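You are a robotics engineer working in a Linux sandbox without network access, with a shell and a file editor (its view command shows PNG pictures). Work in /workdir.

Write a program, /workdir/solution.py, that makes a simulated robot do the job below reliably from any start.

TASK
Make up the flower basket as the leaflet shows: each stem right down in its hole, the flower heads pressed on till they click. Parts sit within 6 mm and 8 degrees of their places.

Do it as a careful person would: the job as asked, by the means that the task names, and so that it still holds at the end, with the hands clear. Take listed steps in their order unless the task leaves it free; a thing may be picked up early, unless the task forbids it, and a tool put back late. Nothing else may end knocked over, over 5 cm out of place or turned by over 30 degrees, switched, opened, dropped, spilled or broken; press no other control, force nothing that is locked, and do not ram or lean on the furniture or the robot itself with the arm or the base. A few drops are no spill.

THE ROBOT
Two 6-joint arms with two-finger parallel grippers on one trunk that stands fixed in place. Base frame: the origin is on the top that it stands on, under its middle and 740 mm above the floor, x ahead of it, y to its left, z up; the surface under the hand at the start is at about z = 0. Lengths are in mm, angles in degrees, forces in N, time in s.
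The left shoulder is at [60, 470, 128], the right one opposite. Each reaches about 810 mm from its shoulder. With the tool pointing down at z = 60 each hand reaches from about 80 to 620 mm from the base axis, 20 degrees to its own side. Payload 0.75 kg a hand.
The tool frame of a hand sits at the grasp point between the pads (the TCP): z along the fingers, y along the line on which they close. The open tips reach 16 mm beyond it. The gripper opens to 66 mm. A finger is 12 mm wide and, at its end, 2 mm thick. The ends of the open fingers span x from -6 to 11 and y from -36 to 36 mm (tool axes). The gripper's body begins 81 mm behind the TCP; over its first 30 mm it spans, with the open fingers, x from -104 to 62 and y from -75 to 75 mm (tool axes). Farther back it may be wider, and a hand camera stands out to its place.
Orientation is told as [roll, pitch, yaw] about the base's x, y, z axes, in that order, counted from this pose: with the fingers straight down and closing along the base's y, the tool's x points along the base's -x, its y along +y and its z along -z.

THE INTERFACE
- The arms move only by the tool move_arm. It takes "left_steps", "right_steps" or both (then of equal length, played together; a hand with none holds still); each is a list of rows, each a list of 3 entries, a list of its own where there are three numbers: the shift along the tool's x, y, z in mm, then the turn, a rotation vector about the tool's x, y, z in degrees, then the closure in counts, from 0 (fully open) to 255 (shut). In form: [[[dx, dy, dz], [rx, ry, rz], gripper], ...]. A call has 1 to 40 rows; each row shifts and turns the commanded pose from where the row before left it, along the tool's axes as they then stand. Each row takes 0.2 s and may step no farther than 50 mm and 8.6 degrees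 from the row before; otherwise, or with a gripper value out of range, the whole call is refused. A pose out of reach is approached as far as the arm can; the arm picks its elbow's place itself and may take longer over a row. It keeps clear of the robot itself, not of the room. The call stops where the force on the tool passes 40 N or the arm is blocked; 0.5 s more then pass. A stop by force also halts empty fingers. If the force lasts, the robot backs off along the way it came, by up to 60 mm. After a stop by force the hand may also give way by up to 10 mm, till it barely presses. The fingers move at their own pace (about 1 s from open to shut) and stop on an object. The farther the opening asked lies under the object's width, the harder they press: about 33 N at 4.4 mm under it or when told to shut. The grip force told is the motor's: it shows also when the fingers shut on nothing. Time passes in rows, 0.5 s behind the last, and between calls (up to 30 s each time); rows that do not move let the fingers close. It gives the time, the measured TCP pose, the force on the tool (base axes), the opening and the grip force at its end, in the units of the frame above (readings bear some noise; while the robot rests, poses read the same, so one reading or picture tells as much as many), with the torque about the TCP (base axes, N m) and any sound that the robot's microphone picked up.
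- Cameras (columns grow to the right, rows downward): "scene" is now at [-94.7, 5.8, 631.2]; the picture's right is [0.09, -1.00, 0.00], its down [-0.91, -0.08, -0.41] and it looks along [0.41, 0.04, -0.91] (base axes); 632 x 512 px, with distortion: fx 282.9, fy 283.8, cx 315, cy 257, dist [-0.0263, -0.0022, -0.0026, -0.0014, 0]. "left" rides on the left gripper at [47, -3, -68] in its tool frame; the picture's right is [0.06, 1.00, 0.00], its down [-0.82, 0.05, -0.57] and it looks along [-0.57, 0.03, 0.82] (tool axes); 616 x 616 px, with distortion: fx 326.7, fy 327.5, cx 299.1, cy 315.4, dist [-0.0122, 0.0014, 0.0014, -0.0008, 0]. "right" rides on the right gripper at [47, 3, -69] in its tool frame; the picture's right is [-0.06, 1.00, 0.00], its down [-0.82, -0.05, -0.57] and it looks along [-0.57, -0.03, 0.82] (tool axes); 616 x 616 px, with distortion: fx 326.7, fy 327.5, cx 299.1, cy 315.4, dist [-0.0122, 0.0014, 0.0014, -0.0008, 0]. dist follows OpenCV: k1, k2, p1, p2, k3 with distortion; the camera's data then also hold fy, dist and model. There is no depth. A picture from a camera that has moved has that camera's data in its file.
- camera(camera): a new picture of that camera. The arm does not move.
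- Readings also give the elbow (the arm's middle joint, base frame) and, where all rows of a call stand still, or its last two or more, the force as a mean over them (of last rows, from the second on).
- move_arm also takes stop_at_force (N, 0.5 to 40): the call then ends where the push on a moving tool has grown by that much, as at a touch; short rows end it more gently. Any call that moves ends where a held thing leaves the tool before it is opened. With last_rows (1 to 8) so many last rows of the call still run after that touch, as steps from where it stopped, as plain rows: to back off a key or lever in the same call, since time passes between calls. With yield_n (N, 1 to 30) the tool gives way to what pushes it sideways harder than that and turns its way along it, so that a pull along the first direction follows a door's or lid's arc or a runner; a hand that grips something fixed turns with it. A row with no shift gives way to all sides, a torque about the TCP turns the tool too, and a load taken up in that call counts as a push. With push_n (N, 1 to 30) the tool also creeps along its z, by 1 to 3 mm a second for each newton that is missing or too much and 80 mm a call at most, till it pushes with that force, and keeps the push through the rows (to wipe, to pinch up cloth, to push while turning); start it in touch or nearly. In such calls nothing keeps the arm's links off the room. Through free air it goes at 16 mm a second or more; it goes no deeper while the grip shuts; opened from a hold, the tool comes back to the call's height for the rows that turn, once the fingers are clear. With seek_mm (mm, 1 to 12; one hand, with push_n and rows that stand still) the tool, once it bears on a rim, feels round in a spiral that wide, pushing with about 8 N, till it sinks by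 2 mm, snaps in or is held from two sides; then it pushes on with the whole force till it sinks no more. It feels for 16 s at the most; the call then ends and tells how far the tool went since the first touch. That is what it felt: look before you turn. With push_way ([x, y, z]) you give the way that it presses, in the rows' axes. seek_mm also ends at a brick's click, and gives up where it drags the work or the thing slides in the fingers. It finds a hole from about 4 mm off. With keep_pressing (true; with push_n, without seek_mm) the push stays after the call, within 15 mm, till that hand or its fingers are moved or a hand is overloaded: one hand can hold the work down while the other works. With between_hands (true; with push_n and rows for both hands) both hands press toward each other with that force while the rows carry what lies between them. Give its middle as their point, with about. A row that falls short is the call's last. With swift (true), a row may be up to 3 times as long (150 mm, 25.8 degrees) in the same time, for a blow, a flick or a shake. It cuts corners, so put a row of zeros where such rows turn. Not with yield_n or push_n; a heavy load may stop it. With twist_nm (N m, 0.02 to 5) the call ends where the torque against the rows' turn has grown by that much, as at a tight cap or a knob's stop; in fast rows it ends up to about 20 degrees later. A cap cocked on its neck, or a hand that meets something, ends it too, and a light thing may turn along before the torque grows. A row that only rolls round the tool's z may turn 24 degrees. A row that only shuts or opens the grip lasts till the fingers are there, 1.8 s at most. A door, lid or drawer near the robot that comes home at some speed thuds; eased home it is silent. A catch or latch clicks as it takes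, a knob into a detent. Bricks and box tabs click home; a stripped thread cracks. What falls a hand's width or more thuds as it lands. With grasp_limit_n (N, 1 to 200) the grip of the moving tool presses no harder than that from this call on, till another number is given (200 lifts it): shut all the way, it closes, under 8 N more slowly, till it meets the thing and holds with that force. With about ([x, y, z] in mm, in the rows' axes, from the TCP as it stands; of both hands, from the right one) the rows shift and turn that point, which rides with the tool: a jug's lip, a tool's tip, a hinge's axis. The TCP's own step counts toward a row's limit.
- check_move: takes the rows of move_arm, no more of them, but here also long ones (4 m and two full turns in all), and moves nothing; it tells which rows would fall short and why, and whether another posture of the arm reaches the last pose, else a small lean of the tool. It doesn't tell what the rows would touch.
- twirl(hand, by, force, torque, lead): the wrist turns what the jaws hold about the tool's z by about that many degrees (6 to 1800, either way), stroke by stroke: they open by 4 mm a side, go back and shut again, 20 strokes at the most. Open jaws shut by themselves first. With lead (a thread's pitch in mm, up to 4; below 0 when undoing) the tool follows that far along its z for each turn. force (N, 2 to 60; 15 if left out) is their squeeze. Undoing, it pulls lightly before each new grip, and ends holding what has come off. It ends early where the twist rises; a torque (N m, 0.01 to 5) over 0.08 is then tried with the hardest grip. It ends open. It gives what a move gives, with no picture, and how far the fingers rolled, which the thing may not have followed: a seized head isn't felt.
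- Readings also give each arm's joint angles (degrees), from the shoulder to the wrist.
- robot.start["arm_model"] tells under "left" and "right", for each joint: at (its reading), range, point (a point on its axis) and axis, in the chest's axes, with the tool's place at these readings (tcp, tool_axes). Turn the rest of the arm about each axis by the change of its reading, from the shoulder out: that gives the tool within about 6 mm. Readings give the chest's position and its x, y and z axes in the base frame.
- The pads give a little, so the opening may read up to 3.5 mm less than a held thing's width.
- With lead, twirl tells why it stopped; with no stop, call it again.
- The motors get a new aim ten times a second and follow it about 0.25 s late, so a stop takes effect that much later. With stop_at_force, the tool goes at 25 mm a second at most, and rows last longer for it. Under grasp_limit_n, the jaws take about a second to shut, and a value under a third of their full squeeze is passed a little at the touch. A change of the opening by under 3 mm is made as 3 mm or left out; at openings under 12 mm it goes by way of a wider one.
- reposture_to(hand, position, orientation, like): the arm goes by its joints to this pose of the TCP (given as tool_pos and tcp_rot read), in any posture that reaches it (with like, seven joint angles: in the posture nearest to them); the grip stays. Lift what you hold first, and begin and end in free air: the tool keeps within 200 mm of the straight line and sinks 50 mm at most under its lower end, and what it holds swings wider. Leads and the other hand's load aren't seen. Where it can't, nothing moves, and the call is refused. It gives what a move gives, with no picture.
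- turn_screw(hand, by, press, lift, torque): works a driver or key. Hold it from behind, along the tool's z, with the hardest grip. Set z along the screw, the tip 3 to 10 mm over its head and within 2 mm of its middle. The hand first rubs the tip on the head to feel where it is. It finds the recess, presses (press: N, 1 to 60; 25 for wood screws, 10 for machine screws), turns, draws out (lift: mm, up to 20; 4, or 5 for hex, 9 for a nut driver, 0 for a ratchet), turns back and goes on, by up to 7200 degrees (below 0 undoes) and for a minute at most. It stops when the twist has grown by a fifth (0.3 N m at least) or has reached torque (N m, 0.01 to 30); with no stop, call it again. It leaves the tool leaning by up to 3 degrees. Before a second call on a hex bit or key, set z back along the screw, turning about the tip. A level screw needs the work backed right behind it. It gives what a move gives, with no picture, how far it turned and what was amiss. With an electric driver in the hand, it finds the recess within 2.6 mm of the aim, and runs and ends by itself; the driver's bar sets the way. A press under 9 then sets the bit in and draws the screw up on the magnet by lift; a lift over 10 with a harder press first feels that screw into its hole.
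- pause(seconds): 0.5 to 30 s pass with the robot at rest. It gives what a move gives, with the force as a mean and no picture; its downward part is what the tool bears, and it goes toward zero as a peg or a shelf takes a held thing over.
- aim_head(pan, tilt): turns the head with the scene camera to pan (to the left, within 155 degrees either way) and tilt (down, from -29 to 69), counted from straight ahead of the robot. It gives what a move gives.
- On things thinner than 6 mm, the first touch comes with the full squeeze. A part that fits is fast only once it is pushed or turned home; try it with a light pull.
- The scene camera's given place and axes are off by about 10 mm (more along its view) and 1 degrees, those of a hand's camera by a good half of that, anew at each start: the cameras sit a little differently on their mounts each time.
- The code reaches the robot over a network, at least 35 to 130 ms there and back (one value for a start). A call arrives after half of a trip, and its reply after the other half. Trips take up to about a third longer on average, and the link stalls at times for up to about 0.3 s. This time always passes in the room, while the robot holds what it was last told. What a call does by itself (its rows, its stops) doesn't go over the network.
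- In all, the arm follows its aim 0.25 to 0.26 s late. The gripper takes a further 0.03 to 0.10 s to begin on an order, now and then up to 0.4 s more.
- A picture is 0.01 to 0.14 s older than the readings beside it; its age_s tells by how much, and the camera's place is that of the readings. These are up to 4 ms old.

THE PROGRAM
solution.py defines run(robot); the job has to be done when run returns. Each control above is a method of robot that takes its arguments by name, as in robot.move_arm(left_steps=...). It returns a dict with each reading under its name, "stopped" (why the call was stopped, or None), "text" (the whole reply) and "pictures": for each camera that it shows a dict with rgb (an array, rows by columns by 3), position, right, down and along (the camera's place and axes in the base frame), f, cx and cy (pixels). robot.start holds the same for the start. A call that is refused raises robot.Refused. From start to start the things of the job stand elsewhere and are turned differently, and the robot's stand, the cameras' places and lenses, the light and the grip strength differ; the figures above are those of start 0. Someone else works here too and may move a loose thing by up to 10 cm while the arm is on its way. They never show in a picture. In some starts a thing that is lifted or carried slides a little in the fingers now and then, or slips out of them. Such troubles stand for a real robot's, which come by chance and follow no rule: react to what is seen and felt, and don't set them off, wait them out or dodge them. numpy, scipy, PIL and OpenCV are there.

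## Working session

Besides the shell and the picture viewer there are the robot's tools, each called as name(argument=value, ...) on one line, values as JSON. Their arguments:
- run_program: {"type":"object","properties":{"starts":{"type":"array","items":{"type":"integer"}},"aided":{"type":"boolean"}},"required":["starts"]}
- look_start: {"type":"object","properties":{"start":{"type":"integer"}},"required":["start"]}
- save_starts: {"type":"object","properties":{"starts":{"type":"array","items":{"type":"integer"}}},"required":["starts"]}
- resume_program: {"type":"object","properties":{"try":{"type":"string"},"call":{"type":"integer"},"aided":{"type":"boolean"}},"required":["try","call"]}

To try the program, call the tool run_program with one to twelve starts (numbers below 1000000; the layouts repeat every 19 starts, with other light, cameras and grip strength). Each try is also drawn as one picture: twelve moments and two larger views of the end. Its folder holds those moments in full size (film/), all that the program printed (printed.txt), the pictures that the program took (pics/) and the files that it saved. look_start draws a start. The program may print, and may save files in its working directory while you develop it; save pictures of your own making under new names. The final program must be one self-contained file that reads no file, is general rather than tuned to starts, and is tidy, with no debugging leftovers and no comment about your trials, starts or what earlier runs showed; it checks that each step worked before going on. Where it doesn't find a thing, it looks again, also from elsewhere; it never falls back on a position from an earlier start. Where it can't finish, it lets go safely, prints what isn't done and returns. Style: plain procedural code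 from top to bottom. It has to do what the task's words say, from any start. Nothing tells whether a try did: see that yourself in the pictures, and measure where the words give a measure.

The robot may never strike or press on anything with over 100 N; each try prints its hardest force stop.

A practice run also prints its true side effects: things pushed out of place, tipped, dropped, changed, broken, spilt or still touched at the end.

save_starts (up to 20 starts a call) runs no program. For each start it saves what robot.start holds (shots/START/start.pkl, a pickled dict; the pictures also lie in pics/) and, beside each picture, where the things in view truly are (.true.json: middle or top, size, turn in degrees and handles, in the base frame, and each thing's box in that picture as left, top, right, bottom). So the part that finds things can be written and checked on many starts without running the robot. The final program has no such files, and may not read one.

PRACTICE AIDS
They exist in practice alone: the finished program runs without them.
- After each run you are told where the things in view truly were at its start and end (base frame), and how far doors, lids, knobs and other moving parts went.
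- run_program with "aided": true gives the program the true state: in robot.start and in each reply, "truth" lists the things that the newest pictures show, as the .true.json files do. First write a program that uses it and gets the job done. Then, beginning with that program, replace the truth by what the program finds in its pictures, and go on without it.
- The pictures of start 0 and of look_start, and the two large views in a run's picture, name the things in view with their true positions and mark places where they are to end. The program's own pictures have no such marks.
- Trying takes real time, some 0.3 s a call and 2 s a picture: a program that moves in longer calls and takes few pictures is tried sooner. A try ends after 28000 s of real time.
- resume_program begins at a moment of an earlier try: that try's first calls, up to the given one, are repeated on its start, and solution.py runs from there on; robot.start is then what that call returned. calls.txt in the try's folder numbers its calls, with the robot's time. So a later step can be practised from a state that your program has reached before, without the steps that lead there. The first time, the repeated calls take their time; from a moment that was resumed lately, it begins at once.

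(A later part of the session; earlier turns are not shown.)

```bash
cd /workdir && cat dev/e13.py | head -90; cat runs/016_start21/notes.txt | cut -c1-220 | tail -50; ls shots | head -30
```

```text
GRIP=np.array([3,0,9.])
def run(robot):
    robot=Spy(robot)
    try: go(robot)
    finally: dump()
def go(robot):
    tb=truth('foam-filled basket',robot.start)[0]; B=np.array(tb['centre'])
    quick_calibrate(robot,B); Bk=WORLD['basket']; off=np.r_[origin(Bk)[:2]-B[:2],0]
    H=place(Bk,HOLES)
    def state(h,tag): note(tag,place(tool_now(h),GRIP),'F',ARM[h]['force'],'w',ARM[h]['width'],[k for k in robot.last if 'sound' in k])
    def tr(c,name,p,tag='x'):
        keep(look(robot,c),tag,truth=robot.last['truth']); t=near_truth(robot.last,name,p); note('     ',name,t and (t['centre'],t['tilt'],t['foot_top_z'])); return t
    def pose(p,az,lean): return shift(p)@pointing(az,lean)@shift(-GRIP)
    def pick(h,p,az,lean,opening,squeeze=200):
        G=pose(p,az,lean)
        swing(robot,h,joints_for(h,shift([0,0,70])@G@shift([0,0,-30]))); set_opening(robot,h,opening); move_straight(robot,h,G@shift([0,0,-30]),12); keep(look(robot,h),'pre',truth=robot.last['truth']); move_straight(robot,h,G,6); nudge(robot,h,GRIP,p); state(h,'at grasp')
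        set_opening(robot,h,0,squeeze); state(h,'closed'); keep(look(robot,h),'closed',truth=robot.last['truth'])
        move_straight(robot,h,shift([0,0,40])@G,5)
        move_straight(robot,h,pose(np.r_[p[:2],215],az,lean),20)
    def put(h,name,p,az,lean,target,depth,obs=None):
        G=pose(p,az,lean)
        move_straight(robot,h,shift([0,0,35])@G,20); move_straight(robot,h,G,6); nudge(robot,h,GRIP,p)
        t=tr(h,name,p,'over'); p=np.r_[(place(tool_now(h),GRIP)+target-t['centre'])[:2],p[2]]
        nudge(robot,h,GRIP,p); nudge(robot,h,GRIP,p); state(h,'corrected');  tr(h,name,p,'over')
        if obs: keep(look(robot,obs),'obs',truth=robot.last['truth'])
        for d in depth:
            nudge(robot,h,GRIP,p-[0,0,d]); state(h,f'down {d}'); tr(h,name,p,'down')
        if obs: keep(look(robot,obs),'obs',truth=robot.last['truth'])
        q=joints_now(h); ARM[h]['aim']=q; ARM[h]['play']*=0; follow(robot,h,[q])
        set_opening(robot,h,min(66,ARM[h]['width']+20)); state(h,'open')
        move_straight(robot,h,shift([0,0,25])@tool_now(h)@shift([0,0,-20]),8); return tr(h,name,p,'released')
    def press(h,name,t,az,lean,opening):
        top=np.r_[t['centre'][:2]+off[:2]*.7,t['foot_top_z'][1]]; tip=np.array([8,0,16.])
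        G=shift(top)@pointing(az,lean)@shift(-tip)
        set_opening(robot,h,opening); move_straight(robot,h,shift([0,0,12])@G,6)
        for z in (6,2,-2): nudge(robot,h,tip,top+[0,0,z])
        state(h,'touch'); tr(h,name,top,'touch'); keep(look(robot,'right'),'obs',truth=robot.last['truth'])
        q=joints_now(h); ARM[h]['aim']=q; f0=0
        for f in (4,8,12,16,20,24,27):
            follow(robot,h,[q]*4,forces=-np.outer(np.linspace(f0,f,4),UP)); f0=f; state(h,f'load {f}')
            if 'click' in robot.last['text']: note(robot.last['text'][-300:]); break
        tr(h,name,top,'pressed'); q=joints_now(h); ARM[h]['aim']=q
        follow(robot,h,[q]*4,forces=-np.outer(np.linspace(f0,0,4),UP)); move_straight(robot,h,shift([0,0,40])@G,6); tr(h,name,top,'after'); keep(look(robot,'right'),'obs',truth=robot.last['truth'])
    Lg=sorted([t['centre'] for t in truth('long stem',robot.start)],key=lambda c:-c[1])
    k2,k=1+np.argsort(H[1:4,1])[[0,2]]; h='right'
    move_straight(robot,'left',aimed('left',H[0]+[0,0,30],-60,45,270,15),25)
    pick(h,np.r_[Lg[0][:2],4+95]+off*.5,35,34,36)
    t1=put(h,'long stem',np.r_[H[k][:2],55+95+8],60,34,H[k]-off,(5,12,25,43),'left')
    move_straight(robot,h,pose([340,-120,250],30,25),25)
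    pick(h,np.r_[Lg[1][:2],4+95]+off*.5,20,30,36)
    t2=put(h,'long stem',np.r_[H[k2][:2],55+95+8],55,30,H[k2]-off,(5,12,25,43),'left')
    move_straight(robot,h,pose([340,-120,280],55,35),25)
    move_straight(robot,h,aimed(h,H[0]+[0,0,70],65,55,250,15),25)
    h='left'
    C=sorted([t['centre'] for t in truth('cosmos head',robot.start)],key=lambda c:c[1])
    P=sorted([t['centre'] for t in truth('pompom head',robot.start)],key=lambda c:c[1])
    pick(h,np.r_[P[0][:2],4+24]+off*.5,-35,30,56)
    t=put(h,'pompom head',np.r_[t2['centre'][:2]+off[:2],t2['foot_top_z'][1]+24+6],-58,30,np.array(t2['centre']),(4,8,11,14),'right')
    press(h,'pompom head',t,-58,32,8)
    move_straight(robot,h,pose([330,150,240],-35,25),25)
    pick(h,np.r_[C[0][:2],4+22]+off*.5,-35,25,66,20)
    t=put(h,'cosmos head',np.r_[t1['centre'][:2]+off[:2],t1['foot_top_z'][1]+22+6],-55,25,np.array(t1['centre']),(4,8,11,14),'right')
    press(h,'cosmos head',t,-55,20,0)
      pompom head ([300.0, 9.0, 157.0], 0, [137.0, 177.0])
corrected [296.69   9.93 161.02] F [ 1.  -0.4 -7.2] w 30.1 []
      pompom head ([297.0, 9.0, 158.0], 0, [138.0, 178.0])
down 4 [295.97   9.72 157.74] F [ 1.2 -2.9  3.4] w 30.1 []
      pompom head ([297.0, 10.0, 154.0], 0, [134.0, 174.0])
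down 8 [295.87  10.95 154.04] F [ 0.2 -2.7  4.6] w 30.1 []
      pompom head ([297.0, 11.0, 151.0], 0, [131.0, 170.0])
down 11 [295.96  10.65 151.15] F [-0.2 -1.   4.8] w 30.1 []
      pompom head ([297.0, 10.0, 148.0], 0, [128.0, 167.0])
down 14 [296.26  10.34 148.38] F [ 0.6 -2.   5.3] w 30.1 []
      pompom head ([297.0, 10.0, 145.0], 0, [125.0, 165.0])
open [295.74  10.76 148.36] F [ 1.3 -1.9 -0.6] w 50.2 []
      pompom head ([296.0, 10.0, 145.0], 0, [125.0, 165.0])
touch [297.29   6.93 173.57] F [ 0.9 -4.5  8.2] w 7.1 []
      pompom head ([297.0, 9.0, 145.0], 0, [125.0, 164.0])
load 4 [297.49   6.11 172.89] F [ 1.2 -1.8  9.3] w 7.4 []
load 8 [298.32   6.08 172.03] F [ 3.2 -5.5 13.7] w 7.1 []
load 12 [299.23   6.99 172.02] F [-0.8  3.2 13.8] w 7.1 []
load 16 [299.33   6.79 171.92] F [ 2.  -1.7 20.2] w 7.1 []
load 20 [299.54   6.68 171.83] F [ 0.5  0.3 24. ] w 7.1 []
load 24 [300.05   6.37 171.84] F [ 0.3 -1.8 28.7] w 7.1 []
load 27 [301.47   7.47 171.43] F [-2.8  7.4 27.4] w 7.1 []
      pompom head ([301.0, 10.0, 143.0], 2, [122.0, 164.0])
      pompom head ([300.0, 11.0, 144.0], 2, [123.0, 164.0])
at grasp [278.66 189.9   26.01] F [-4.3  5.9  0.8] w 66.0 []
closed [279.85 189.56  26.41] F [-4.9  6.6  2.4] w 36.6 []
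      cosmos head ([296.0, 72.0, 148.0], 1, [135.0, 161.0])
corrected [300.02  67.   161.49] F [ 1.5 -0.7 -5.6] w 34.1 []
      cosmos head ([298.0, 70.0, 151.0], 1, [138.0, 164.0])
down 4 [296.73  67.36 155.57] F [ 0.6 -1.8  4.4] w 34.1 []
      cosmos head ([295.0, 70.0, 145.0], 1, [132.0, 158.0])
down 8 [298.8   66.79 153.35] F [ 2.3 -4.9  7.3] w 34.1 []
      cosmos head ([297.0, 70.0, 143.0], 1, [130.0, 156.0])
down 11 [300.24  67.17 153.16] F [ 2.6 -4.7 11.6] w 34.1 []
      cosmos head ([299.0, 70.0, 143.0], 1, [130.0, 156.0])
down 14 [300.94  64.46 152.74] F [ 2.4 -5.3 16.6] w 34.1 []
      cosmos head ([299.0, 68.0, 143.0], 3, [129.0, 157.0])
open [301.47  65.37 152.94] F [ 0.5 -0.6 -0.9] w 54.2 []
      cosmos head ([296.0, 70.0, 137.0], 0, [124.0, 149.0])
touch [298.24  66.4  156.07] F [ 1.5 -3.5  7.7] w 0.0 []
      cosmos head ([296.0, 70.0, 135.0], 0, [123.0, 148.0])
load 4 [298.96  67.1  154.48] F [ 1.2 -2.8  7.4] w 0.0 []
load 8 [299.76  67.   152.87] F [ 1.5 -1.  10.7] w 0.0 []
load 12 [299.85  67.53 151.56] F [ 1.1 -0.8 14.4] w 0.0 []
load 16 [300.77  67.75 151.15] F [ 0.1  1.1 17.3] w 0.0 []
load 20 [301.19  68.05 150.95] F [-0.3  2.9 18.9] w 0.0 []
load 24 [301.29  68.05 150.75] F [ 0.4  0.9 24.7] w 0.0 []
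load 27 [301.19  67.94 150.96] F [ 0.9  1.  27.5] w 0.0 []
      cosmos head ([300.0, 70.0, 133.0], 3, [119.0, 146.0])
      cosmos head ([300.0, 70.0, 136.0], 2, [123.0, 150.0])
0
1
10
11
12
13
14
15
16
17
18
2
3
4
5
6
7
8
9
```

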